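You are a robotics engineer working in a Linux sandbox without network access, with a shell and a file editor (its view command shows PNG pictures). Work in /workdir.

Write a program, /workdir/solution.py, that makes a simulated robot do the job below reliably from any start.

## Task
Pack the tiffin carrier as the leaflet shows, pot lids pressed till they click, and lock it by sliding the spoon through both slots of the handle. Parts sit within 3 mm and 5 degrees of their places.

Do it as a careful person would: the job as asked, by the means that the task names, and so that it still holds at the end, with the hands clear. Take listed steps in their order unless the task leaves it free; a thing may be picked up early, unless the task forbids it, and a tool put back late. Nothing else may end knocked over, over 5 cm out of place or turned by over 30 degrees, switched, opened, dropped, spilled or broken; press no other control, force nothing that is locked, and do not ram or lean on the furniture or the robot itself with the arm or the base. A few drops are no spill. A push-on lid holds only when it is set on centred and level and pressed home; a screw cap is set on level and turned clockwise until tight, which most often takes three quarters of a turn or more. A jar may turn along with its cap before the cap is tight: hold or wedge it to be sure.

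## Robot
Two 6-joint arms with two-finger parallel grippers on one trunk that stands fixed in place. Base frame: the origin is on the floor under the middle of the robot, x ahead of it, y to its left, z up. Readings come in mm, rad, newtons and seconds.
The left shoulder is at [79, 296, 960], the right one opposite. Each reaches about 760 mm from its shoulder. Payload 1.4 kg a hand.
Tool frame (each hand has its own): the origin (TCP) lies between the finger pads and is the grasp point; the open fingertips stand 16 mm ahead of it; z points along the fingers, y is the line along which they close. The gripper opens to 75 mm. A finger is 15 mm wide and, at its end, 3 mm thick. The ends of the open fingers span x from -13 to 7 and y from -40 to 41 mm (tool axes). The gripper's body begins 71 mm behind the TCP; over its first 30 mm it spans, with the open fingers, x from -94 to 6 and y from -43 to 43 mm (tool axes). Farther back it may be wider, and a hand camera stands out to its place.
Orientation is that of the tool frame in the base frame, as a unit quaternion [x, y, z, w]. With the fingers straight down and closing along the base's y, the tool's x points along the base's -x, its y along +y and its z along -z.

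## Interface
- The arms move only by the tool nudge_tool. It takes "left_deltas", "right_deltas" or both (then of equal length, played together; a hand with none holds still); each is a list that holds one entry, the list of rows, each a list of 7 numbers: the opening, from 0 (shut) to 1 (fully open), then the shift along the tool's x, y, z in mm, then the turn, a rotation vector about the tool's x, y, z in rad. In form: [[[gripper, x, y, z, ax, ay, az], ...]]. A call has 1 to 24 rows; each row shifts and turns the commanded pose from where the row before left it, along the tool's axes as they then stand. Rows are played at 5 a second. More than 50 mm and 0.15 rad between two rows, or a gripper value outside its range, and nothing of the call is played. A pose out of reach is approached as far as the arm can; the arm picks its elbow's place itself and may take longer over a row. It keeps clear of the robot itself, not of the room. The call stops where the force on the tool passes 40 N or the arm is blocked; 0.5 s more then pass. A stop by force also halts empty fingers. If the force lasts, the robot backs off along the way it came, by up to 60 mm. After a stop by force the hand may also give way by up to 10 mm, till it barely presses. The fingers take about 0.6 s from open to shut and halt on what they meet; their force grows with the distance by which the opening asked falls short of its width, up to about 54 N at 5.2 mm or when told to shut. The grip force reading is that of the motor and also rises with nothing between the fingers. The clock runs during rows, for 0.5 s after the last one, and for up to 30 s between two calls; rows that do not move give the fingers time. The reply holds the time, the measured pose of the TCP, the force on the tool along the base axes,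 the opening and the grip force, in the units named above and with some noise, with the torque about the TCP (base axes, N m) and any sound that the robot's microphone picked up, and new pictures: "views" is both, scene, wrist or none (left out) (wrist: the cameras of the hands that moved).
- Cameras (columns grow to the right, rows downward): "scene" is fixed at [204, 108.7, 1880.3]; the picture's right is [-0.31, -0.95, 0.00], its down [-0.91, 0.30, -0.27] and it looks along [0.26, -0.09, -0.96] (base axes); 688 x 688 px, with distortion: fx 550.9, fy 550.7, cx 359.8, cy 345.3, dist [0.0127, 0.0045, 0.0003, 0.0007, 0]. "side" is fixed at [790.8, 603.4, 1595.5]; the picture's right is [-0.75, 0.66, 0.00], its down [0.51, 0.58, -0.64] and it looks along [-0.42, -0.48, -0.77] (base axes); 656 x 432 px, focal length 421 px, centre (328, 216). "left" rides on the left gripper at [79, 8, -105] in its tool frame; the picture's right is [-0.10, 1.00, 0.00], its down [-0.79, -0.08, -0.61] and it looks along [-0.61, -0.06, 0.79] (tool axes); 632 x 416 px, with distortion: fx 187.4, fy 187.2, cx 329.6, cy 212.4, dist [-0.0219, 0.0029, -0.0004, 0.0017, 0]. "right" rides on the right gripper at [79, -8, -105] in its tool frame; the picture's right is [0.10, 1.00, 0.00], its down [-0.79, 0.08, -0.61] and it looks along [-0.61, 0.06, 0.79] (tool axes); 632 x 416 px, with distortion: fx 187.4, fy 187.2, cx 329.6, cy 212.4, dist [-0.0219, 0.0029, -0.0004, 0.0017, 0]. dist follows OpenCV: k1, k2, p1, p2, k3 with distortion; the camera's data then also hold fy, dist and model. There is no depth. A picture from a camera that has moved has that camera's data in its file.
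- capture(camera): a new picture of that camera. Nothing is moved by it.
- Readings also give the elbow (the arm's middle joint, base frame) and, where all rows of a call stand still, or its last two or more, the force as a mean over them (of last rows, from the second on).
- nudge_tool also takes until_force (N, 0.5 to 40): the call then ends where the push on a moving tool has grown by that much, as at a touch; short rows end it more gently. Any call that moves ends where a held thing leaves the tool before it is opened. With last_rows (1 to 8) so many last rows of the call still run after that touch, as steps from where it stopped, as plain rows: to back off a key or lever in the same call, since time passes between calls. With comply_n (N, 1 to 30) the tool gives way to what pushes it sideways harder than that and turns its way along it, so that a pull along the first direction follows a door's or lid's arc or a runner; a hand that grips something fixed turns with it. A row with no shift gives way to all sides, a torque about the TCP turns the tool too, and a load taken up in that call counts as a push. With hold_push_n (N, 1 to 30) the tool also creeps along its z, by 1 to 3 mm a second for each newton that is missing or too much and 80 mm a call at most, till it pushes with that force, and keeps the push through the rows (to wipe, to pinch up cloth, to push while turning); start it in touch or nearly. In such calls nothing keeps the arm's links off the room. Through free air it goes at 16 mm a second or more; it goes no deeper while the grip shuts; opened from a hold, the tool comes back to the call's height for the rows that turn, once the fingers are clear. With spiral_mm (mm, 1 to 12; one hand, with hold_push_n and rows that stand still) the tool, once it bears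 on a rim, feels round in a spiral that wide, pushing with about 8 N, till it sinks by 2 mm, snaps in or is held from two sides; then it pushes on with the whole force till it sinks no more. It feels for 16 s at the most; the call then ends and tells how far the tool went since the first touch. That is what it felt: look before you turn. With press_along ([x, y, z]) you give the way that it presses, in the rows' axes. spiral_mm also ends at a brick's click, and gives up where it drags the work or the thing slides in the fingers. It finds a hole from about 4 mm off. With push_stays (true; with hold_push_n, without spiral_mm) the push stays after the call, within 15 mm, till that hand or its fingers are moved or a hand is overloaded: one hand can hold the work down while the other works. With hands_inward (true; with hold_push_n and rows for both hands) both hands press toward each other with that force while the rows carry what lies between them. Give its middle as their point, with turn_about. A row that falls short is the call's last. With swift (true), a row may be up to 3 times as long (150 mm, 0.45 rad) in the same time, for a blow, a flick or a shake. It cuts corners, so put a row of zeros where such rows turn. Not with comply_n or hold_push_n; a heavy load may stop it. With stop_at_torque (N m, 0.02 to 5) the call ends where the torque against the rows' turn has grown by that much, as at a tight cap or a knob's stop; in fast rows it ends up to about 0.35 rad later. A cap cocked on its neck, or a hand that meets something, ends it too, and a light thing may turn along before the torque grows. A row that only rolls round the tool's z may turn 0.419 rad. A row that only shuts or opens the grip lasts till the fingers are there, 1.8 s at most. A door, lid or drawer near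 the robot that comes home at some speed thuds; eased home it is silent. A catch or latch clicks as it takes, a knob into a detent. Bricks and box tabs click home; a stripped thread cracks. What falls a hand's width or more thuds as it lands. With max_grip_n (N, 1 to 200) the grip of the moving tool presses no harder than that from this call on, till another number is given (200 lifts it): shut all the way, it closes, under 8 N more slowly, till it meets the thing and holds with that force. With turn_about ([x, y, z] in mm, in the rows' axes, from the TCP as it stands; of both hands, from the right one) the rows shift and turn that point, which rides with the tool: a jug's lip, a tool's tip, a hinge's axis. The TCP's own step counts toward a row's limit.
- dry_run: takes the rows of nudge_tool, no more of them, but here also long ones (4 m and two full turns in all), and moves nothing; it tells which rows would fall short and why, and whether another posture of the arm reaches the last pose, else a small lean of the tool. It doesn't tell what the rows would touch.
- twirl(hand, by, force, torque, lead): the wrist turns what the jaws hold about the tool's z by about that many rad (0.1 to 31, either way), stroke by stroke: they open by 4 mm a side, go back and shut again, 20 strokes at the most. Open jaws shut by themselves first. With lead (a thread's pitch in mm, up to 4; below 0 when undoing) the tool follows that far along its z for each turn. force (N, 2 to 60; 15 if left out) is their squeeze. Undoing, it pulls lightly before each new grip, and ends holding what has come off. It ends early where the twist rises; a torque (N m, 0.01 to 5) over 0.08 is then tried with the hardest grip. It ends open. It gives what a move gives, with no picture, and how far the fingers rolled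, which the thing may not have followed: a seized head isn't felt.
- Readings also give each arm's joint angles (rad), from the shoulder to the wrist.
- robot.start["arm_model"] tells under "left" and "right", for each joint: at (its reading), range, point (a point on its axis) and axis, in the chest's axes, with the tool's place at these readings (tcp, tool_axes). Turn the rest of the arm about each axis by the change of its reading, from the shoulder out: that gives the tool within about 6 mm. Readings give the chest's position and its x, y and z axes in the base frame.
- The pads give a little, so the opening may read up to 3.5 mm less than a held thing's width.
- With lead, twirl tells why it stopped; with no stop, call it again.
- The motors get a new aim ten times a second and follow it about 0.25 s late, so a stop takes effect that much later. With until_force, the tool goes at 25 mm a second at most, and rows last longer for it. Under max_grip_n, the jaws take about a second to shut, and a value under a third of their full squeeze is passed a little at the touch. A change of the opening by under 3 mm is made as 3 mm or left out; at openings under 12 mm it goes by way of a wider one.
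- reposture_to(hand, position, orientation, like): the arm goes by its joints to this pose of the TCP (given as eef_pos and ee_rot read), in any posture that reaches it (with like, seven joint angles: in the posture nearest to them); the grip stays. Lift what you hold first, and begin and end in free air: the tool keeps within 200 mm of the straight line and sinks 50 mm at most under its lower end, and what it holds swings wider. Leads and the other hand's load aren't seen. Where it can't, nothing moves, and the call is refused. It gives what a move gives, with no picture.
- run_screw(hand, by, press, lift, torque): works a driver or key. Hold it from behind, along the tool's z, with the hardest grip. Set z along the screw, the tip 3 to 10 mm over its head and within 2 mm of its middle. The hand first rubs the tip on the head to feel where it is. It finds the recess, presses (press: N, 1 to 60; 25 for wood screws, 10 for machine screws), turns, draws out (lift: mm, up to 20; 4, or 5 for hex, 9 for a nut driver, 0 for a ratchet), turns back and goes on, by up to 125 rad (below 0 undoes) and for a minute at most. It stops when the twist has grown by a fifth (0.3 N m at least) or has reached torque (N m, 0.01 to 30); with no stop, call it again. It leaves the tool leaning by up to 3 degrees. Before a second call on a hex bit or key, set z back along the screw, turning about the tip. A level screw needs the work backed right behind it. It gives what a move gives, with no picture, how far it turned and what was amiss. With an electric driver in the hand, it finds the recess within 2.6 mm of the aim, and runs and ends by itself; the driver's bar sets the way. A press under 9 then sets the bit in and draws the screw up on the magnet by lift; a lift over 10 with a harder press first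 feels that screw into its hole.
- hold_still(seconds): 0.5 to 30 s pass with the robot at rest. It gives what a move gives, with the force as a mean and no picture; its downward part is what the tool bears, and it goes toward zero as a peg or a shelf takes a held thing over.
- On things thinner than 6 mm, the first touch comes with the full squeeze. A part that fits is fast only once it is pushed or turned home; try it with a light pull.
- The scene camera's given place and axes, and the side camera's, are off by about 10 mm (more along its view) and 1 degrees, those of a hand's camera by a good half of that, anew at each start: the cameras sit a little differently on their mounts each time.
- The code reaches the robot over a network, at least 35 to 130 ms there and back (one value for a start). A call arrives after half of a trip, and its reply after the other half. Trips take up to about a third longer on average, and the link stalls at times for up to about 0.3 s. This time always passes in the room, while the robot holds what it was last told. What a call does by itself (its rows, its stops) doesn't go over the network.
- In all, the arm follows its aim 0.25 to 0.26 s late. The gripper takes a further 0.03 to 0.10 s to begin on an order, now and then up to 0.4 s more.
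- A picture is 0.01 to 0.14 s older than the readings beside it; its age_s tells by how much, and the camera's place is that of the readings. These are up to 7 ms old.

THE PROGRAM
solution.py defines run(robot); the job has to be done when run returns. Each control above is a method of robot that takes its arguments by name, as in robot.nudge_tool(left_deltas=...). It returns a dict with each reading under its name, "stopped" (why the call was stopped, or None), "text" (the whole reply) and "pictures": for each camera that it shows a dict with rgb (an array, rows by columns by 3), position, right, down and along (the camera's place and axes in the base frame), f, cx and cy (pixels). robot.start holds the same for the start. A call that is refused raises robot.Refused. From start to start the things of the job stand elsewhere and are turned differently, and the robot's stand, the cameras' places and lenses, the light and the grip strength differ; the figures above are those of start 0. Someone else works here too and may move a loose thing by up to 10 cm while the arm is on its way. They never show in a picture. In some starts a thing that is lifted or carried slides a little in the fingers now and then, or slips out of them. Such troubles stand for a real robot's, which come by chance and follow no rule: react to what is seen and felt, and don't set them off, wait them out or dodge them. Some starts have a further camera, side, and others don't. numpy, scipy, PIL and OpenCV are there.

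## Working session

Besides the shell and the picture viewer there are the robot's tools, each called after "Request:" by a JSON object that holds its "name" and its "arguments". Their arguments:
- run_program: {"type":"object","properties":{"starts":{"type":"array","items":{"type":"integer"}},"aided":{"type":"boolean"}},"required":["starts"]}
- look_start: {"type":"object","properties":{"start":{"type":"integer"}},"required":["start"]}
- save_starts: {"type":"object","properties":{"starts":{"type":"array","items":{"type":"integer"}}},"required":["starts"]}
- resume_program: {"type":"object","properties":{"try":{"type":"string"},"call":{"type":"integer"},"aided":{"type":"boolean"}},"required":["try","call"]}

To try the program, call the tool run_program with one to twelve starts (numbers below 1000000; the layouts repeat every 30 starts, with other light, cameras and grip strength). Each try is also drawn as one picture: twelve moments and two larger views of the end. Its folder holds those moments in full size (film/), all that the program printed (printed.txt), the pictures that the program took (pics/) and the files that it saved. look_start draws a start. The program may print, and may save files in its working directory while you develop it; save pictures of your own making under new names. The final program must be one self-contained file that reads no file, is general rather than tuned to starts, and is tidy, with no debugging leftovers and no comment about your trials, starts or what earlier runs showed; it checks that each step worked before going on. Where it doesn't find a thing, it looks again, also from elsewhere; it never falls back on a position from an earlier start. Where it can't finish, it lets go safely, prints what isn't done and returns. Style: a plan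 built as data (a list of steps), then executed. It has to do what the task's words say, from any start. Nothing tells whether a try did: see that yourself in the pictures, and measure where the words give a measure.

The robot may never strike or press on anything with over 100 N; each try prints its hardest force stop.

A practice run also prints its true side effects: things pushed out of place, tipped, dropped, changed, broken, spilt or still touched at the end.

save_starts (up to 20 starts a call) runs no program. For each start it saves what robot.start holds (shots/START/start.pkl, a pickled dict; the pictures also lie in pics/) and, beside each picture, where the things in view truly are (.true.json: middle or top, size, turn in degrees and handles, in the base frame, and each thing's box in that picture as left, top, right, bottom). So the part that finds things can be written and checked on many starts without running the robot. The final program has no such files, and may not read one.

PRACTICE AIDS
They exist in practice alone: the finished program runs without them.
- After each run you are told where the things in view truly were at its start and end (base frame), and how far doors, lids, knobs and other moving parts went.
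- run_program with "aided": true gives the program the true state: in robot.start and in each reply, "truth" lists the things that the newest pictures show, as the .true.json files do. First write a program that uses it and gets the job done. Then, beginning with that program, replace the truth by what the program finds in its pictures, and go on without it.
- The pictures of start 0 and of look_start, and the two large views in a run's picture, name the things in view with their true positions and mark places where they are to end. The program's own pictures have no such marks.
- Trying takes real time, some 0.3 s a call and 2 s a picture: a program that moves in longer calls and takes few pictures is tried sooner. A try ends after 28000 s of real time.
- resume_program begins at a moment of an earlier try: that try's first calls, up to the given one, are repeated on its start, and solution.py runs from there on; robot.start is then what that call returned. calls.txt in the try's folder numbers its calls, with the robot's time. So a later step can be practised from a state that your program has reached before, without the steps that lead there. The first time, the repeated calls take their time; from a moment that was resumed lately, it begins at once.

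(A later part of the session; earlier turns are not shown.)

View /workdir/v/m0.png

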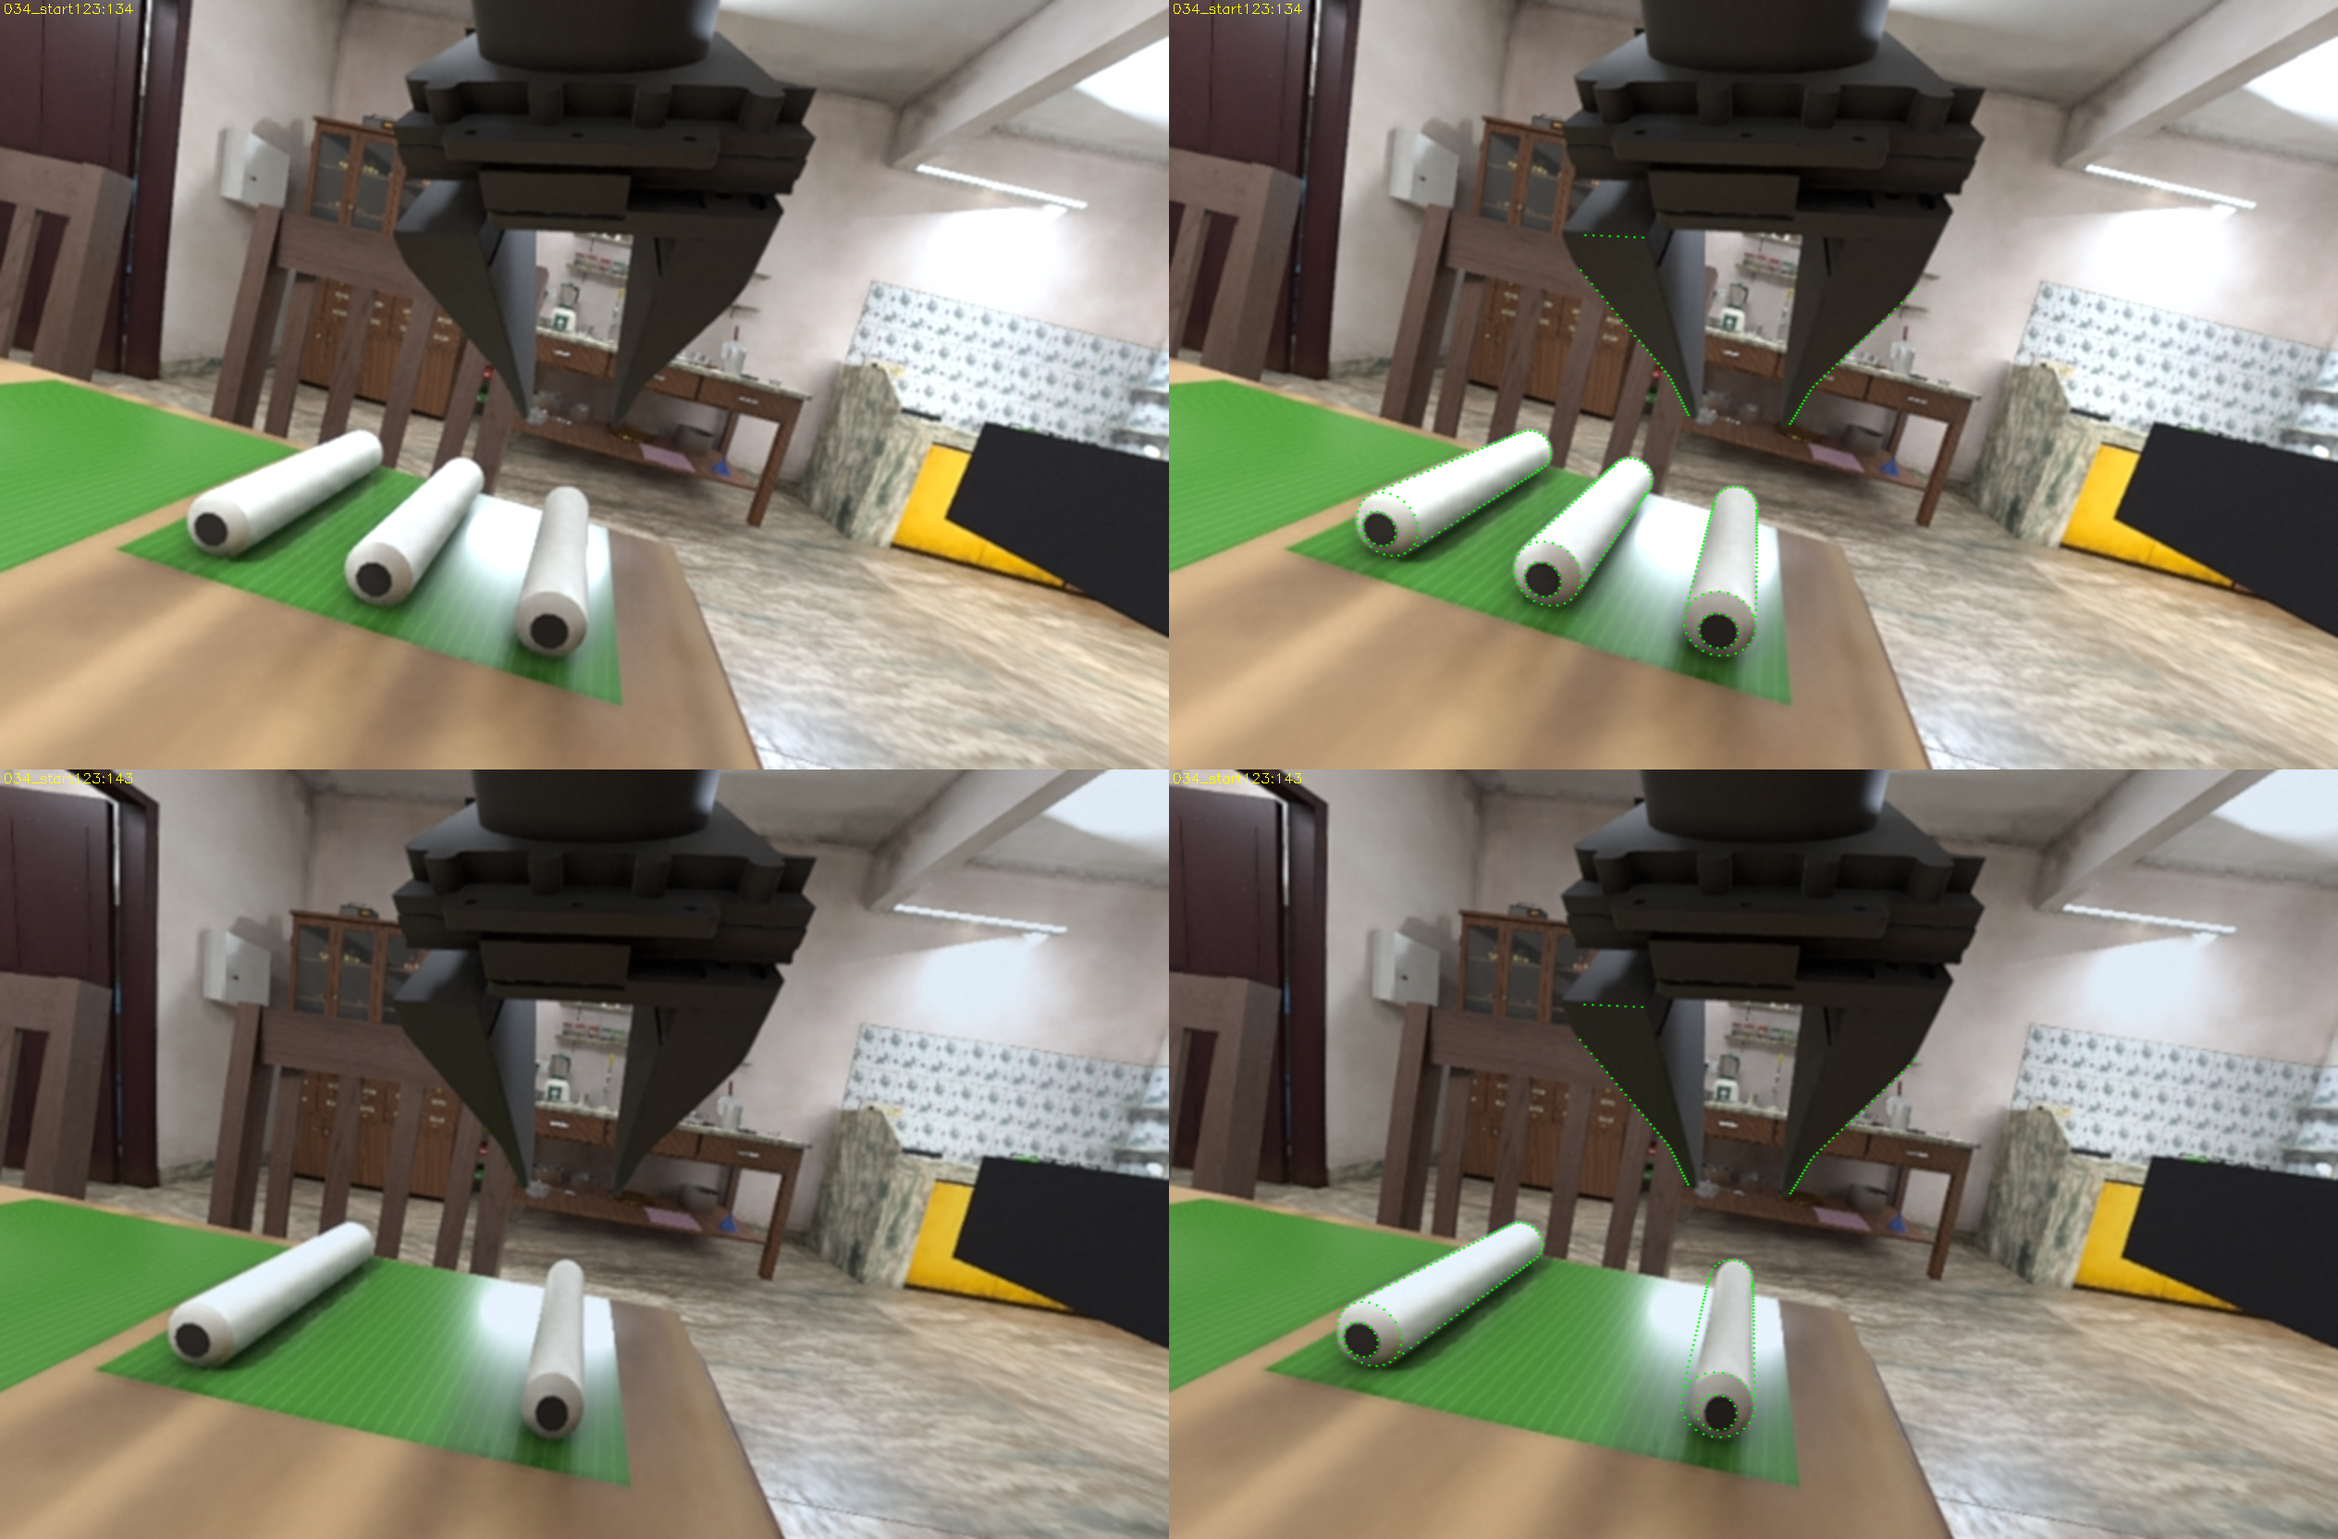

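```bash
cd /workdir; for r in runs/031* runs/032* runs/033*; do echo $r; grep -E "^[ABCDEFG]:|^[A-G] [0-9]" $r/log.txt | cut -c1-900; done
```

```text
runs/031_start37
B: 19.9=19.5/2.1(1.7) 19.7=18.5/3.1(1.3) 19.5=19.0/2.5(1.5) 19.3=18.7/3.5(1.6) 19.1=18.5/3.9(1.6) 18.9=19.0/3.1(1.4) 18.7=19.2/2.1(1.4) 18.5=18.7/3.5(1.4) 18.3=18.5/3.5(1.6) 18.1=18.5/3.3(1.6) 17.9=17.2/6.9S(1.5) 17.7=16.4/9.8S(1.5) 17.5=17.4/5.0S(1.6) 17.3=17.7/4.4(1.9) 17.1=16.6/7.8S(1.6) 16.9=16.6/7.8S(1.5) 16.7=16.6/0.0S(1.7) BROKEN
C: 19.9=23.7>19.8/1.1(1.1) 19.7=23.9>20.0/1.1(1.0) 19.5=22.9>19.2/2.4(1.0) 19.3=23.4>19.5/1.6(1.3) 19.1=22.6>17.9/4.5(1.1) 18.9=22.9>19.2/2.3(1.2) 18.7=22.4>18.7/3.1S(1.2) 18.5=21.8>17.7/5.6(1.1) 18.3=21.6>17.4/6.2S(0.9) 18.1=21.3>17.4/6.1S(1.3) 17.9=21.3>17.2/6.9S(1.1) 17.7=21.3>18.2/0.0S(1.1) BROKEN
A: 19.9=20.0/0.0(2.1) 19.7=20.0/0.0(1.2) 19.5=19.0/0.0(1.2) BROKEN
runs/031_start43
B: 19.9=19.8/1.9(1.6) 19.7=18.6/3.4(1.5) 19.5=18.4/4.1(1.5) 19.3=18.4/3.5(1.6) 19.1=18.9/2.6(1.4) 18.9=18.6/3.0(1.6) 18.7=18.4/4.1(1.6) 18.5=18.4/4.2(1.5) 18.3=18.9/2.3(1.3) 18.1=17.5/5.9(1.3) 17.9=18.4/3.8(1.6) 17.7=17.2/6.9S(1.5) 17.5=17.2/7.6S(1.5) 17.3=17.2/6.9S(1.5) 17.1=17.7/5.7(1.7) 16.9=17.9/5.0S(2.0) 16.7=16.6/10.6S(1.6) 16.5=16.3/11.3S(2.0) 16.3=17.9/5.2(1.9) 16.1=16.3/0.1S(1.8) BROKEN
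C: 19.9=23.2>18.4/4.1(1.0) 19.7=23.5>19.8/1.9(1.0) 19.5=22.8>18.2/4.5(1.0) 19.3=23.0>19.6/1.6(0.9) 19.1=22.5>18.4/3.6(0.9) 18.9=22.3>18.2/3.9(1.0) 18.7=22.3>18.9/3.3S(1.0) 18.5=21.9>17.9/4.9S(0.9) 18.3=22.1>18.6/3.0(0.9) 18.1=21.6>18.4/3.9(0.9) 17.9=21.4>18.2/4.9S(1.2) 17.7=21.2>17.5/6.5(0.9) 17.5=21.4>17.0/8.4S(1.0) 17.3=20.9>17.0/8.1S(1.0) 17.1=20.9>17.9/4.8(1.0) 16.9=20.2>17.2/0.1S(0.9) BROKEN
A: 19.9=18.2/4.1(1.4) 19.7=19.6/1.9(1.2) 19.5=19.3/0.1(1.9) 19.3=19.3/0.1(1.1) 19.1=19.3/0.1(1.2) 18.9=19.3/0.0(1.2) 18.7=18.4/0.1(1.2) BROKEN
runs/031_start92
B: 19.9=19.5/1.6(1.6) 19.7=18.6/3.7(1.2) 19.5=18.9/3.0(1.2) 19.3=19.2/1.8(1.1) 19.1=17.7/5.2(1.2) 18.9=18.6/3.4(1.6) 18.7=18.6/2.6(1.6) 18.5=18.6/3.2S(1.3) 18.3=18.9/2.2(1.2) 18.1=18.6/3.8(1.6) 17.9=17.4/6.5S(1.4) 17.7=17.4/7.7S(1.4) 17.5=17.4/7.0S(1.6) 17.3=17.7/5.5(1.4) 17.1=17.4/6.0(1.4) 16.9=10.5/20.4S(1.7) 16.7=16.5/0.0(1.5) BROKEN
C: 19.9=23.4>19.8/2.0(1.0) 19.7=23.7>20.1/0.8(1.2) 19.5=23.1>19.5/2.4(1.0) 19.3=22.5>19.8/1.5(1.0) 19.1=22.8>19.2/2.5S(1.0) 18.9=22.2>17.7/5.2(1.0) 18.7=22.8>19.2/1.7(1.3) 18.5=22.2>18.9/3.2(1.0) 18.3=21.9>17.7/5.7(1.0) 18.1=21.6>18.3/3.8(1.0) 17.9=21.3>17.4/6.9S(1.1) 17.7=21.3>18.3/4.0(1.0) 17.5=21.3>17.7/5.4(1.0) 17.3=21.0>17.7/4.6(1.0) 17.1=21.0>17.1/6.8S(1.2) 16.9=20.4>17.4/5.9(1.2) 16.7=20.7>17.1/7.5(1.2) 16.5=20.1>16.8/8.3(1.0) 16.3=20.1>16.8/8.5(1.0) 16.1=19.8>11.7/3.0S(1.4)
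A: 19.9=18.3/3.9(1.4) 19.7=19.8/1.5(1.2) 19.5=19.5/0.0(1.9) 19.3=19.5/0.0(1.0) 19.1=19.5/0.0(1.2) 18.9=18.6/0.0(1.2) BROKEN
runs/031_start93
B: 19.9=20.2/1.9(1.3) 19.7=19.4/1.5(1.4) 19.5=20.9/1.8(1.4) 19.3=18.7/3.4(1.6) 19.1=18.4/3.5(1.5) 18.9=19.1/1.7S(1.3) 18.7=19.4/2.5(1.4) 18.5=17.6/10.2(1.1) 18.3=17.6/5.9S(1.5) 18.1=18.4/3.4(1.6) 17.9=17.6/5.9(1.8) 17.7=16.6/10.7S(1.5) 17.5=18.4/3.3(1.8) 17.3=17.3/6.7S(1.6) 17.1=17.3/7.3S(1.7) 16.9=17.3/7.1(1.8) 16.7=16.2/0.2S(1.8) BROKEN
C: 19.9=23.4>18.4/2.9(1.0) 19.7=23.4>19.8/2.0(0.9) 19.5=22.7>19.8/0.0(1.5) 19.3=22.7>18.7/0.1(0.9) BROKEN
A: 19.9=20.2/1.6(1.0) 19.7=18.4/3.6(1.4) 19.5=19.4/1.5(1.1) 19.3=18.0/3.7(1.3) 19.1=19.4/1.7(1.4) 18.9=18.4/4.6(1.4) 18.7=18.7/3.2(1.1) 18.5=17.6/5.5(1.4) 18.3=18.4/3.0S(1.1) 18.1=17.3/5.7S(1.0) 17.9=18.0/4.8S(1.1) 17.7=17.3/6.8S(1.0) 17.5=18.0/4.5(1.2) 17.3=18.0/5.3(1.1) 17.1=17.6/4.7(1.2) 16.9=17.6/5.2(1.2) 16.7=16.9/8.1(1.4) 16.5=11.2/20.1S(1.0) 16.3=16.2/0.1(1.2) BROKEN
runs/032_start35
B: 19.9/1.3(1.6) 17.9/4.7(1.2) 17.9/4.8(1.2) 18.2/4.3(1.3) 18.2/3.8(1.3) 18.2/3.7(1.2) 18.2/4.0(1.2) 18.2/3.8(1.2) 18.2/3.3(1.2) 18.2/4.0(1.2) 18.2/3.7(1.2) 18.2/3.9(1.5) 18.8/2.8(1.3) 14.6/6.5S(1.3) 19.6/0.0(1.2) 19.6/0.0(1.2)
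B 16 gap [14.6 17.9 18.2 19.6 19.9] F [0.  0.7 3.8 4.8 6.5] S 1 BROKEN
C: 19.0/2.8(1.7) 18.5/2.7(1.2) 19.9/1.8(1.2) 17.4/6.2S(1.5) 17.6/5.6S(1.5) 19.9/0.6(1.3) 18.5/3.1(1.5) 19.9/1.4(1.3) 18.5/3.0(1.2) 19.9/0.5(1.3) 19.9/1.0(1.2) 17.4/6.4S(1.4) 17.6/5.8S(1.4) 18.5/3.1(1.4) 18.8/2.3(1.3) 19.3/2.2S(1.7) 18.8/2.5(1.5) 17.9/7.8(1.2) 19.9/1.4S(1.5) 18.5/2.8(1.5) 19.9/1.5(1.2) 20.2/1.0(1.3) 17.4/6.1S(1.3) 18.2/3.4(1.6) 17.6/5.9S(1.4) 19.9/1.4(1.3) 19.9/1.0(1.3) 18.2/10.3(1.2) 18.8/2.1(1.2) 18.2/10.2(1.2) 18.8/3.1(1.3) 18.5/3.0(1.6) 19.9/0.8(1.3) 19.9/1.3(1.2) 19.3/0.9S(1.5) 19.9/1.4(1.2) 19.9/1.7(1.2) 17.9/8.4(1.2) 18.2/3.7(1.5) 17.6/5.8S(1.5) 18.5/2.9(1.3) 18.8/2.4(1.7) 17.4/6.0S(1.5) 19.6/1.1S(1.4) 19.9/1.0(1.3)
C 45 gap [17.4 17.6 18.8 19.9 20.2] F [ 0.5  1.   2.7  6.3 10.3] S 12 
A: 19.3/1.4S(1.8)>19.3/2.0(1.0) 20.7/1.1(1.4)>13.2/19.1S(0.8) 19.9/0.0(1.3)>19.9/0.1(1.0) 19.9/0.0(1.7)>19.9/0.0(1.0) 19.9/0.0(1.3)>19.9/0.1(1.0) 19.9/0.1(1.3)>19.9/0.1(1.1) 19.9/0.1(1.3)>19.9/0.1(1.0) 19.9/0.2(1.2)>19.9/0.1(1.1) 19.9/0.1(1.2)>19.9/0.1(1.0) 19.9/0.1(1.3)>19.9/0.1(1.0) 19.9/0.1(1.3)>19.9/0.0(1.0) 19.9/0.1(1.2)>19.9/0.1(1.0) 19.9/0.1(1.3)>19.9/0.1(1.0) 19.9/0.1(1.3)>19.9/0.1(1.1) 19.9/0.0(1.2)>19.9/0.1(1.1) 19.9/0.1(1.2)>19.9/0.1(1.1) 19.9/0.1(1.2)>19.9/0.1(1.1) 17.9/0.0(1.3)>17.9/0.1(1.0)
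A 18 gap [13.2 18.9 19.9 19.9 19.9] F [ 0.   0.1  0.1  0.7 19.1] S 2 BROKEN
runs/032_start37
B: 19.5/1.6(1.6) 19.2/0.1S(1.7) 20.3/0.2(1.3) 20.3/0.0(1.3) 20.3/0.1(1.2) 20.3/0.1(1.2) 20.3/0.1(1.3) 20.3/0.0(1.3) 20.3/0.0(1.3) 20.3/0.1(1.2) 20.3/0.2(1.3) 20.3/0.1(1.3) 20.3/0.0(1.3) 20.3/0.0(1.3) 20.3/0.0(1.2) 20.3/0.1(1.3) 20.3/0.1(1.3) 20.3/0.1(1.3) 20.3/0.0(1.3) 20.3/0.1(1.3) 20.3/0.0(1.3) 20.3/0.0(1.2) 20.3/0.1(1.2) 20.3/0.2(1.2) 20.3/0.0(1.3) 20.3/0.2(1.3) 20.3/0.1(1.3) 20.3/0.0(1.3) 20.3/0.0(1.3) 20.3/0.1(1.3) 20.3/0.1(1.3) 20.3/0.1(1.3) 20.3/0.1(1.2) 20.3/0.1(1.3) 20.3/0.1(1.3) 20.3/0.1(1.2) 20.3/0.1(1.3) 20.3/0.1(1.2) 20.3/0.0(1.3) 20.3/0.0(1.3) 20.3/0.1(1.2) 20.3/0.1(1.2) 20.3/0.1(1.2) 20.3/0.1(1.2) 20.3/0.1(1.3)
B 45 gap [19.2 20.3 20.3 20.3 20.3] F [0.  0.  0.1 0.2 1.6] S 1 
C: 19.5/2.2(1.6) 19.8/1.6(1.2) 20.0/1.2(1.2) 19.5/1.3S(1.4) 18.5/3.7(1.2) 17.4/6.1S(1.4) 19.8/1.4(1.2) 20.0/1.0(1.2) 18.5/2.9(1.2) 19.8/1.2(1.3) 20.0/0.9(1.2) 17.2/6.6S(1.5) 18.7/2.6(1.3) 20.0/0.6(1.2) 19.2/0.9S(1.5) 18.2/4.3(1.6) 19.5/1.3S(1.4) 20.0/1.7(1.2) 18.5/3.6(1.4) 19.8/1.4(1.2) 20.0/1.6(1.2) 17.2/6.6S(1.5) 17.4/6.0(1.3) 18.2/3.9(1.5) 17.4/5.8S(1.3) 17.4/5.8S(1.4) 18.2/3.6(1.4) 17.4/5.5S(1.4) 18.7/2.7(1.3) 20.0/1.0(1.3) 17.2/6.4S(1.4) 19.5/1.4S(1.4) 20.0/1.7(1.3) 19.2/1.0S(1.5) 17.4/5.4S(1.4) 18.2/3.5S(1.3) 18.7/3.1(1.2) 20.0/1.3(1.3) 19.2/1.5S(1.5) 19.0/2.9(1.2) 18.7/3.6(1.4) 19.8/1.7(1.2) 20.0/1.4(1.3) 17.2/6.4S(1.5) 17.4/5.6S(1.5)
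C 45 gap [17.2 17.4 19.  20.  20. ] F [0.6 1.  2.6 6.1 6.6] S 17 
A: 20.5/0.8(1.6)>19.5/15.1S(1.0) 20.5/2.6(1.3)>20.5/1.9(1.0) 20.0/1.5(1.2)>19.0/0.1S(0.9) 17.9/0.1(1.2)>17.9/0.0(1.1)
A 4 gap [17.9 18.2 19.2 20.2 20.5] F [ 0.   0.   1.  11.1 15.1] S 2 BROKEN
runs/032_start92
B: 18.3/3.7(1.6) 18.3/3.8(1.2) 18.3/4.2(1.2) 18.3/3.6(1.2) 18.3/3.9(1.4) 18.3/4.2(1.2) 18.9/3.1(1.2) 18.0/4.9(1.3) 18.0/4.1S(1.2) 18.0/4.1(1.6) 18.3/3.7(1.2) 18.3/4.1(1.3) 18.3/3.9(1.2) 18.9/2.9(1.2) 18.0/4.9S(1.2) 18.0/4.6(1.2) 18.3/4.3(1.2) 18.3/4.9(1.2) 18.3/4.0(1.2) 18.3/4.2(1.2) 18.3/4.0(1.2) 18.3/4.0(1.2) 18.3/4.0(1.2) 18.3/4.8(1.2) 18.3/4.0(1.2) 18.9/2.5(1.2) 19.8/0.1S(1.4) 19.8/0.1(1.2) 19.8/0.0(1.2) 19.8/0.0(1.2) 19.8/0.1(1.3) 19.8/0.0(1.2) 19.8/0.1(1.2) 19.8/0.1(1.2) 19.8/0.0(1.2) 19.8/0.0(1.2) 18.0/0.2(1.3)
B 37 gap [18.  18.  18.3 19.8 19.8] F [0.  0.  3.9 4.7 4.9] S 3 BROKEN
C: 20.1/0.9(1.4) 20.1/1.7(1.4) 20.7/2.2(1.5) 19.8/1.2(1.2) 20.4/1.3(1.2) 18.9/2.8(1.2) 20.1/1.9(1.2) 17.4/6.5S(1.4) 19.8/0.3S(1.3) 19.2/1.3S(1.5) 19.8/1.4(1.2) 20.1/1.5(1.2) 19.5/1.9(1.8) 19.8/1.3(1.2) 18.6/3.5(1.4) 19.8/1.7(1.2) 20.1/1.0(1.2) 19.5/0.9S(1.4) 19.8/0.4(1.2) 19.5/1.0S(1.4) 19.8/1.1(1.4) 18.6/3.3S(1.2) 19.8/1.0(1.2) 20.1/1.7(1.2) 20.1/1.1(1.2) 19.8/1.2S(1.3) 20.1/0.9(1.3) 19.2/0.7S(1.4) 19.8/1.3(1.2) 20.1/0.9(1.4) 19.5/1.4S(1.6) 19.8/1.2(1.2) 20.1/0.7(1.2) 20.4/1.8(1.2) 19.8/0.8S(1.3) 20.1/0.8(1.2) 20.1/1.6(1.1) 20.1/1.6(1.2) 19.5/1.5S(1.4) 19.8/1.6(1.2) 18.6/3.5(1.2) 19.8/0.7(1.2) 20.1/0.7(1.2) 19.5/1.6S(1.5) 18.3/4.3(1.2)
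C 45 gap [17.4 18.7 19.8 20.1 20.7] F [0.3 0.7 1.3 3.1 6.5] S 12 
A: 19.8/1.7(1.6)>19.8/1.8(1.0) 20.1/1.6(1.2)>19.2/0.1S(1.1) 17.1/0.7(1.2)>20.1/0.1(1.1) 17.1/0.3(1.2)>20.1/0.1(1.0) 17.1/0.1(1.2)>20.1/0.1(1.0) 17.1/0.1(1.2)>20.1/0.0(1.0) 17.1/0.0(1.2)>20.1/0.0(1.0) 17.1/0.0(1.2)>20.1/0.1(1.0) 17.1/0.1(1.2)>20.1/0.0(1.0) 17.1/0.0(1.2)>20.1/0.1(1.0) 17.1/0.1(1.1)>20.1/0.0(1.0) 17.1/0.1(1.2)>20.1/0.0(1.0) 17.1/0.1(1.2)>20.1/0.0(1.0) 17.1/0.0(1.4)>20.1/0.0(1.0) 18.3/0.1(1.2)>18.3/0.1(1.0)
A 15 gap [18.3 19.4 20.1 20.1 20.1] F [0.  0.  0.1 0.1 1.8] S 1 BROKEN
runs/032_start93
B: 19.4/1.9(1.5) 18.4/3.9S(1.2) 18.7/2.8(1.2) 19.4/0.7S(1.4) 19.8/1.7(1.2) 18.7/3.0(1.5) 20.2/2.0(1.2) 18.0/4.4S(1.4) 19.4/0.6S(1.4) 18.0/5.2S(1.2) 20.2/1.9(1.1) 18.7/2.9(1.1) 20.2/1.7(1.2) 20.5/2.7(1.2) 19.1/2.5(1.3) 20.5/1.9(1.2) 20.9/2.0(1.2) 20.2/2.0(1.1) 20.9/2.3(1.1) 20.2/1.7(1.2) 18.0/4.0S(1.2) 19.4/0.7S(1.4) 18.0/4.5S(1.3) 18.0/4.6S(1.3) 20.5/2.2(1.2) 19.8/2.1(1.2) 18.7/3.5(1.5) 19.8/1.1(1.1) 19.4/1.3S(1.4) 20.2/1.7(1.2) 20.5/1.6(1.2) 18.4/3.9S(1.2) 20.9/1.6(1.2) 18.0/4.3S(1.3) 18.4/4.6S(1.2) 18.4/3.9S(1.2) 18.7/3.0(1.2) 20.2/2.2(1.2) 18.4/3.8S(1.2) 18.4/3.7(1.2) 20.5/2.0(1.2) 19.8/2.0(1.1) 18.0/4.7S(1.2) 18.4/3.8S(1.2) 18.4/4.0(1.1)
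B 45 gap [18.  18.  19.4 20.5 20.9] F [0.6 1.4 2.3 4.5 5.2] S 17 
C: 19.4/1.5(1.6) 19.8/2.2(1.1) 18.7/2.6(1.1) 20.2/1.8(1.2) 20.2/0.9(1.2) 18.7/3.1(1.3) 18.4/2.9(1.1) 20.9/1.7(1.2) 20.2/1.8(1.2) 20.5/2.0(1.1) 19.1/2.5(1.2) 20.2/0.9(1.2) 18.7/3.3(1.2) 20.2/2.1(1.1) 20.5/2.2(1.1) 19.8/2.0(1.4) 20.5/2.6(1.2) 20.9/2.1(1.5) 20.2/1.8(1.2) 20.5/1.6(1.1) 18.4/4.3S(1.2) 20.9/1.6(1.4) 20.2/1.8(1.2) 20.2/0.9(1.1) 20.5/1.8(1.2) 20.9/1.7(1.4) 20.2/0.4(1.1) 20.5/1.0(1.1) 20.9/1.7(1.5) 20.2/1.9(1.2) 19.4/0.8S(1.4) 19.8/1.3(1.2) 20.2/1.4(1.2) 18.0/3.8S(1.4) 19.4/0.2S(1.7) 19.8/1.3(1.6) 18.7/3.2(1.2) 19.8/1.6(1.2) 20.2/1.1(1.1) 19.4/0.7S(1.3) 19.8/1.3(1.1) 18.7/3.4(1.2) 19.8/1.6(1.2) 20.2/1.6(1.2) 18.7/2.9(1.2)
C 45 gap [18.  18.7 20.2 20.7 20.9] F [0.2 0.9 1.8 3.2 4.3] S 5 
A: 20.2/0.7(1.6)>19.4/0.2S(0.8) 18.4/0.0(1.3)>18.4/0.0(1.0)
A 2 gap [18.4 18.5 18.9 19.3 19.4] F [0.  0.  0.1 0.2 0.2] S 1 BROKEN
runs/033_start35
B: 22.4>19.9/1.4(1.1) 22.7>19.3/2.0(1.0)^19.3/2.7v19.3/2.0 22.1>18.8/3.1(1.1) 22.7>19.3/2.3(1.1)^19.3/2.0v19.3/1.5 22.1>18.8/3.0(1.0) 22.7>19.3/2.1(1.1)^19.3/2.2v19.3/2.5 22.1>18.8/3.0(1.1) 22.7>19.9/0.9(1.0)^19.9/1.2v19.9/0.7 23.0>19.3/2.1(1.1) 22.4>18.8/2.7(1.0)^18.8/2.3v18.8/2.7 23.0>19.3/1.9(1.1) 22.4>18.8/2.9(1.1)^18.8/3.2v18.8/3.2 22.7>19.3/2.1(1.1) 22.1>18.8/3.3(1.1)^18.8/2.8v18.8/2.5 22.7>19.9/1.0(1.0) 23.0>19.3/2.5(1.1)^19.3/1.9v19.3/1.7 22.4>18.8/2.7(1.1) 23.0>19.3/2.2(1.0)^19.3/2.7v19.3/1.6 22.4>18.8/3.4(1.0) 22.7>19.3/1.3(1.0)^19.3/1.5v19.3/2.3 22.1>18.8/2.6(1.1) 22.7>19.3/2.0(1.0)^19.3/1.9v19.3/2.5 22.1>19.6/1.5(1.1) 22.4>19.0/2.2(1.0)^19.0/2.5v19.0/2.1
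B 24 gap [18.8 18.8 19.3 19.8 19.9] F [0.7 1.4 2.2 3.1 3.4] S 0 
C: 26.0>19.3/1.7(1.2) 25.5>18.8/2.5(1.1)^18.8/2.9v18.8/2.0 25.8>19.3/1.7(1.3) 25.2>18.8/2.6(1.3)^18.8/3.0v18.8/3.0 25.8>19.3/2.5(1.2) 25.2>18.8/2.5(1.3)^18.8/3.2v18.8/3.0 25.8>19.3/2.3(1.2) 25.2>18.8/2.2(1.0)^18.8/2.6v18.8/2.9 25.8>19.3/2.3(1.1) 25.2>18.8/2.2(1.3)^18.8/2.9v18.8/3.2 25.8>19.3/2.0(1.0) 25.2>18.8/2.7(1.2)^18.8/2.5v18.8/3.1 25.8>19.3/2.4(1.0) 25.2>18.8/2.7(1.3)^18.8/2.7v18.8/2.8 25.8>19.3/1.8(1.2) 25.2>18.8/2.8(1.1)^18.8/3.1v18.8/2.8 25.8>19.3/1.8(1.1) 25.2>18.8/3.3(1.2)^18.8/3.0v18.8/2.5 25.8>19.3/2.1(1.1) 25.2>18.8/3.2(1.3)^18.8/2.6v18.8/3.3 25.8>19.3/1.5(1.3) 25.2>18.8/3.2(1.2)^18.8/3.3v18.8/2.7 25.8>19.3/2.1(1.2) 25.2>18.8/2.8(1.1)^18.8/2.5v18.8/2.9
C 24 gap [18.8 18.8 19.1 19.3 19.3] F [1.5 1.7 2.5 3.1 3.3] S 0 
A: 22.7>18.2/3.7(1.1) 22.4>19.6/1.6(1.0)^19.6/1.6v19.6/1.5 22.7>19.9/1.2(1.1) 22.7>18.2/3.7(1.0)^18.2/4.2v18.2/3.8 22.1>19.6/1.6(1.1) 22.4>19.9/1.2(1.1)^19.9/1.5v19.9/2.0 22.7>18.2/3.4(1.1) 22.4>19.6/1.7(1.0)^19.6/1.7v19.6/0.7 22.7>19.9/0.9(1.0) 23.0>18.2/3.7(1.1)^18.2/3.3v18.2/3.7 22.4>19.6/1.4(1.0) 22.7>19.9/1.2(1.1)^19.9/1.3v19.9/1.2 22.7>18.2/3.6(1.1) 22.1>19.6/1.9(1.1)^19.6/1.2v19.6/1.9 22.4>19.9/2.3(1.0) 22.7>18.2/3.8(1.1)^18.2/4.0v18.2/3.8 22.4>19.6/1.7(1.1) 22.7>19.9/1.2(1.1)^19.9/1.2v19.9/1.4 22.7>18.2/3.8(1.0) 22.1>19.6/1.9(1.1)^19.6/1.9v19.6/1.0 22.7>19.9/1.3(1.0) 22.7>18.2/3.8(1.1)^18.2/3.5v18.2/4.2 22.4>19.6/1.5(1.1) 22.7>19.9/0.8(1.1)^19.9/1.3v19.9/0.9
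A 24 gap [18.2 18.2 19.6 19.9 19.9] F [0.7 0.9 1.6 3.8 4.2] S 0 
runs/033_start92
B: 22.2>18.3/0.0(1.0) 22.2>18.3/0.1(0.9)^18.3/0.0v18.3/0.1 22.2>18.3/0.1(1.0)
B 3 gap [18.3 18.3 18.3 18.3 18.3] F [0.  0.  0.1 0.1 0.1] S 0 BROKEN
C: 25.2>18.9/3.5(1.2) 25.8>19.2/2.5(1.2)^19.2/1.8v19.2/2.0 25.2>18.6/2.6(1.0) 25.8>19.2/2.4(1.2)^19.2/2.4v19.2/2.6 25.2>18.6/2.9(1.4) 25.8>19.2/1.8(1.3)^19.2/2.5v19.2/2.3 25.2>19.5/1.7(1.2) 25.5>18.9/1.6(1.2)^18.9/2.6v18.9/3.0 25.8>19.2/1.8(1.2) 25.2>18.9/2.5(1.1)^18.9/2.6v18.9/2.9 25.8>19.2/2.1(1.2) 25.2>18.9/3.3(1.0)^18.9/2.6v18.9/3.3 25.8>19.2/1.6(1.2) 25.2>18.9/2.8(1.2)^18.9/2.5v18.9/2.9 25.8>19.2/1.7(1.2) 25.2>18.9/2.4(1.1)^18.9/3.2v18.9/2.5 25.8>19.2/1.7(1.2) 25.2>18.9/2.7(1.2)^18.9/3.3v18.9/2.9 25.8>19.2/2.6(1.2) 25.2>18.9/3.0(1.3)^18.9/3.6v18.9/3.0 25.8>19.2/1.5(1.1) 25.2>18.6/3.1(1.2)^18.6/2.6v18.6/2.8 25.8>19.2/1.9(1.2) 25.2>18.6/2.7(1.0)^18.6/2.6v18.6/3.4
C 24 gap [18.6 18.6 19.  19.2 19.5] F [1.5 1.7 2.6 3.2 3.5] S 0 
A: 22.8>19.5/0.1(1.5) 22.5>19.5/0.0(1.1)^19.5/0.0v19.5/0.1 22.5>19.5/0.1(1.0)
A 3 gap [19.5 19.5 19.5 19.5 19.5] F [0.1 0.1 0.1 0.1 0.1] S 0 BROKEN
```

```bash
cd /workdir; ls runs/032_start35 | grep -v "^[LP][0-9]"; head -30 runs/032_start35/calls.txt | cut -c1-200; sed -n 60,75p runs/032_start35/calls.txt | cut -c1-250;  grep -n "max_grip_n" runs/032_start35/log.txt | sed -n '60,66p' | cut -c1-200; sed -n '/c421 /,/c425 /p' runs/034_start133/log.txt | grep " c4" | cut -c1-200
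```

```text
calls.txt
film
film.png
log.txt
pics
printed.txt
solution.py
1 3.6 s nudge_tool
2 6.1 s nudge_tool
3 6.3 s capture
4 19.6 s nudge_tool
5 19.8 s capture
6 23.6 s nudge_tool
7 25.9 s nudge_tool
8 26.1 s capture
9 29.8 s nudge_tool
10 33.9 s nudge_tool
11 34.0 s capture
12 37.3 s nudge_tool
13 41.4 s nudge_tool
14 42.9 s nudge_tool
15 43.1 s capture
16 44.6 s nudge_tool
17 44.7 s capture
18 46.3 s nudge_tool
19 47.6 s nudge_tool
20 49.2 s nudge_tool
21 50.3 s nudge_tool
22 51.5 s nudge_tool
23 52.6 s nudge_tool
24 53.8 s nudge_tool
25 54.9 s nudge_tool
26 56.2 s nudge_tool
27 57.2 s nudge_tool
28 58.5 s nudge_tool
29 59.6 s nudge_tool
30 60.8 s nudge_tool
60 93.5 s nudge_tool
61 94.3 s nudge_tool
62 96.0 s nudge_tool
63 96.9 s nudge_tool
64 98.1 s nudge_tool
65 99.2 s nudge_tool
66 100.4 s nudge_tool
67 101.5 s nudge_tool
68 103.0 s nudge_tool
69 104.2 s nudge_tool
70 105.7 s nudge_tool
71 106.5 s nudge_tool
72 107.8 s nudge_tool
73 108.8 s nudge_tool
74 110.3 s nudge_tool
75 111.3 s nudge_tool
212:   c87 r1 t125.0 r3.5 [428.8 -447.0 781.2] lag [0.0 0.0 0.0] 0.0 F [0 0 0] g26.6/0    {'max_grip_n': 200}
213:   c88 r2 t126.4 r6.9 [428.8 -447.0 781.2] lag [0.0 0.0 0.0] 0.0 F [0 -1 1] g18.5/3    {'max_grip_n': 1.5}
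214:   c89 r1 t127.5 r4.1 [428.8 -447.0 781.2] lag [0.0 0.0 0.0] 0.0 F [0 0 0] g27.4/0    {'max_grip_n': 200}
215:   c90 r2 t128.8 r4.4 [428.8 -447.0 781.2] lag [0.0 0.0 0.0] 0.0 F [-0 -1 0] g18.8/2    {'max_grip_n': 1.5}
216:   c91 r1 t129.6 r2.7 [428.8 -447.0 781.2] lag [0.0 0.0 0.0] 0.0 F [0 -1 0] g26.9/0    {'max_grip_n': 200}
217:   c92 r2 t131.3 r5.0 [428.8 -447.0 781.2] lag [0.0 0.0 0.0] 0.0 F [0 -1 -0] g19.3/2  STOP the right arm was stopped: stopped in row 2 (right hand): the held thing left the tool; the commanded pos
241:   c93 r1 t132.3 r4.9 [428.8 -447.0 781.2] lag [0.0 0.0 0.0] 0.0 F [1 0 -0] g27.4/0    {'max_grip_n': 200}
   c421 r1 t630.9 r1.9 [480.3 -475.7 780.9] lag [2.3 1.9 -2.2] 0.3 F [1 0 -0] g25.3/0    {'max_grip_n': 200}
   c422 r2 t632.2 r3.5 [481.4 -475.6 781.6] lag [1.2 1.8 -2.9] 0.4 F [-1 1 -0] g19.7/2  STOP the right arm was stopped: stopped in row 2 (right hand): the held thing left the tool; the commanded pose 
   c423 r2 t633.2 r2.7 [481.5 -475.5 781.7] lag [-0.1 -0.1 -0.1] 0.0 F [-1 1 -1] g19.7/2    
   c424 r4 t634.6 r4.1 [483.2 -474.5 832.2] lag [0.0 0.3 1.7] 0.2 F [-0 -1 -1] g19.7/2 T[499 -489 819 y-90 t1]   
  LOOK 119 c425 r hand[0.7 -0.0 -0.1 -0.0 0.0 0.0] fg0.45  | roll 150 s0.60 c0.0 d[0.0 0.2 0.4 -0.3 -0.0 0.2]
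```

```bash
cd /workdir; for r in 031_start37 032_start35; do echo == $r; awk '/^def run\(robot\)/{n++} n==3' runs/$r/solution.py | sed -n '4,40p' | cut -c1-220; done; grep -E " c[0-9]+ " runs/032_start35/log.txt | grep -A1 "STOP" | sed -E 's/ t[0-9.]+ r[0-9.]+//; s/lag.*F/F/' | cut -c1-100 | head -20
```

```text
== 031_start37
    rolls = sorted([b for b in w.bodies if b.name == 'roll'], key=lambda b: b.pose[0, 3])
    def order(opening, n, rows=2):
        arm.opening = opening; t = G.last['time_s']
        try: arm.play([arm.command] * rows, max_grip_n=n); s = ''
        except Setback: s = 'S'
        return f"{arm.gap}/{arm.squeeze:.1f}{s}({G.last['time_s'] - t:.1f})"
    for part, mode in zip(rolls, 'BCA'):
        g = shift(0, 0, 10.3) @ ACROSS @ nip(2.5, 13, 30)
        way = min(part.shape.turns, key=lambda t: -arm.room((part.pose @ t @ g)[None])[0])
        part.settle(None, part.pose @ way, doubt(2, .3, .3, 2))
        job.travel(arm, drawn_back(part.pose @ g, 55)); arm.open_to(32); job.watch(arm, part)
        arm.creep(drawn_back(part.pose @ g, 55), 2.5); job.watch(arm, part)
        arm.creep(part.pose @ g, 1.2, leg=30, give=8); txt = mode + ':'
        for shut in np.arange(19.9, 16.0, -0.2):
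            if mode == 'A': r = order(shut, 200)
            if mode == 'B': r = order(shut, 3 if shut > 18.2 else 6)
            if mode == 'C': r = order(shut + 3.6, 200, 1).split('/')[0] + '>' + order(shut, 200)
            txt += f' {shut:.1f}={r}'
            broken = arm.gap < 19.3 and arm.squeeze < 1.2
            arm.open_to(32 if mode == 'A' else 28)
            if broken: txt += ' BROKEN'; break
        log(txt, loud=True)
        arm.creep(drawn_back(arm.pose, 55), 6)

SUBSETS={None: [0, 1, 2, 3, 4, 5, 6, 7, 8, 9, 10, 11, 12, 13, 14, 15, 16, 17, 18, 19, 20, 21, 22]}
DUMP=0
STATE=""
== 032_start35
    rolls = sorted([b for b in w.bodies if b.name == 'roll'], key=lambda b: b.pose[0, 3])
    def order(opening, n, rows=2):
        arm.opening = opening; t = G.last['time_s']
        try: arm.play([arm.command] * rows, max_grip_n=n); s = ''
        except Setback: s = 'S'
        return f"{arm.gap}/{arm.squeeze:.1f}{s}({G.last['time_s'] - t:.1f})"
    for part, mode in zip(rolls, 'BCA'):
        g = shift(0, 0, 10.3) @ ACROSS @ nip(2.5, 13, 30)
        way = min(part.shape.turns, key=lambda t: -arm.room((part.pose @ t @ g)[None])[0])
        part.settle(None, part.pose @ way, doubt(2, .3, .3, 2))
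        job.travel(arm, drawn_back(part.pose @ g, 55)); arm.open_to(32); job.watch(arm, part)
        arm.creep(drawn_back(part.pose @ g, 55), 2.5); job.watch(arm, part)
        arm.creep(part.pose @ g, 1.2, leg=30, give=8); txt = mode + ':'
        gaps, forces, stops = [], [], 0
        for k in range(45 if mode != 'A' else 32):
            if mode == 'B': r = order(19.5, 3)
            if mode == 'C': r = order(19.3, 1.5)
            if mode == 'A': r = order(19.3, 1) + '>' + order(19.3, 3)
            txt += ' ' + r; gaps.append(arm.gap); forces.append(arm.squeeze); stops += 'S' in r
            broken = arm.gap < 19.7 and arm.squeeze < 0.4 and len(forces) > 1 and forces[-2] < 0.4
            arm.open_to(27)
            if broken: break
        log(txt); log(mode, len(gaps), 'gap', np.percentile(gaps, [0, 10, 50, 90, 100]), 'F', np.percentile(forces, [0, 10, 50, 90, 100]), 'S', stops, 'BROKEN' * broken, loud=True)
        arm.creep(drawn_back(arm.pose, 55), 6)

SUBSETS={None: [0, 1, 2, 3, 4, 5, 6, 7, 8, 9, 10, 11, 12, 13, 14, 15, 16, 17, 18, 19, 20, 21, 22]}
DUMP=0
STATE=""
   c46 r2 [376.0 -446.2 781.2] F [1 1 0] g14.6/6  STOP the right arm was stopped: stopped in row 2 (
   c47 r1 [376.0 -446.2 781.2] F [-0 1 0] g26.6/0    {'max_grip_n': 200}
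--
   c68 r2 [429.2 -446.1 781.2] F [0 -0 0] g17.4/6  STOP the right arm was stopped: stopped in row 2 
   c69 r1 [429.1 -446.3 781.2] F [0 0 -0] g27.4/0    {'max_grip_n': 200}
   c70 r2 [429.0 -446.6 781.3] F [0 0 -0] g17.6/6  STOP the right arm was stopped: stopped in row 2 
   c71 r1 [429.0 -446.6 781.3] F [1 -0 0] g26.6/0    {'max_grip_n': 200}
--
   c84 r2 [429.0 -446.9 781.3] F [-1 0 -0] g17.4/6  STOP the right arm was stopped: stopped in row 2
   c85 r1 [428.8 -447.0 781.2] F [1 -0 -1] g27.4/0    {'max_grip_n': 200}
   c86 r2 [428.8 -447.0 781.2] F [-0 0 0] g17.6/6  STOP the right arm was stopped: stopped in row 2 
   c87 r1 [428.8 -447.0 781.2] F [0 0 0] g26.6/0    {'max_grip_n': 200}
--
   c92 r2 [428.8 -447.0 781.2] F [0 -1 -0] g19.3/2  STOP the right arm was stopped: stopped in row 2
   c93 r1 [428.8 -447.0 781.2] F [1 0 -0] g27.4/0    {'max_grip_n': 200}
--
   c98 r2 [428.8 -447.0 781.2] F [0 -1 1] g19.9/1  STOP the right arm was stopped: stopped in row 2 
   c99 r1 [428.8 -447.0 781.2] F [-1 -0 -1] g26.9/0    {'max_grip_n': 200}
--
   c106 r2 [428.8 -447.0 781.2] F [0 -0 -0] g17.4/6  STOP the right arm was stopped: stopped in row 
```

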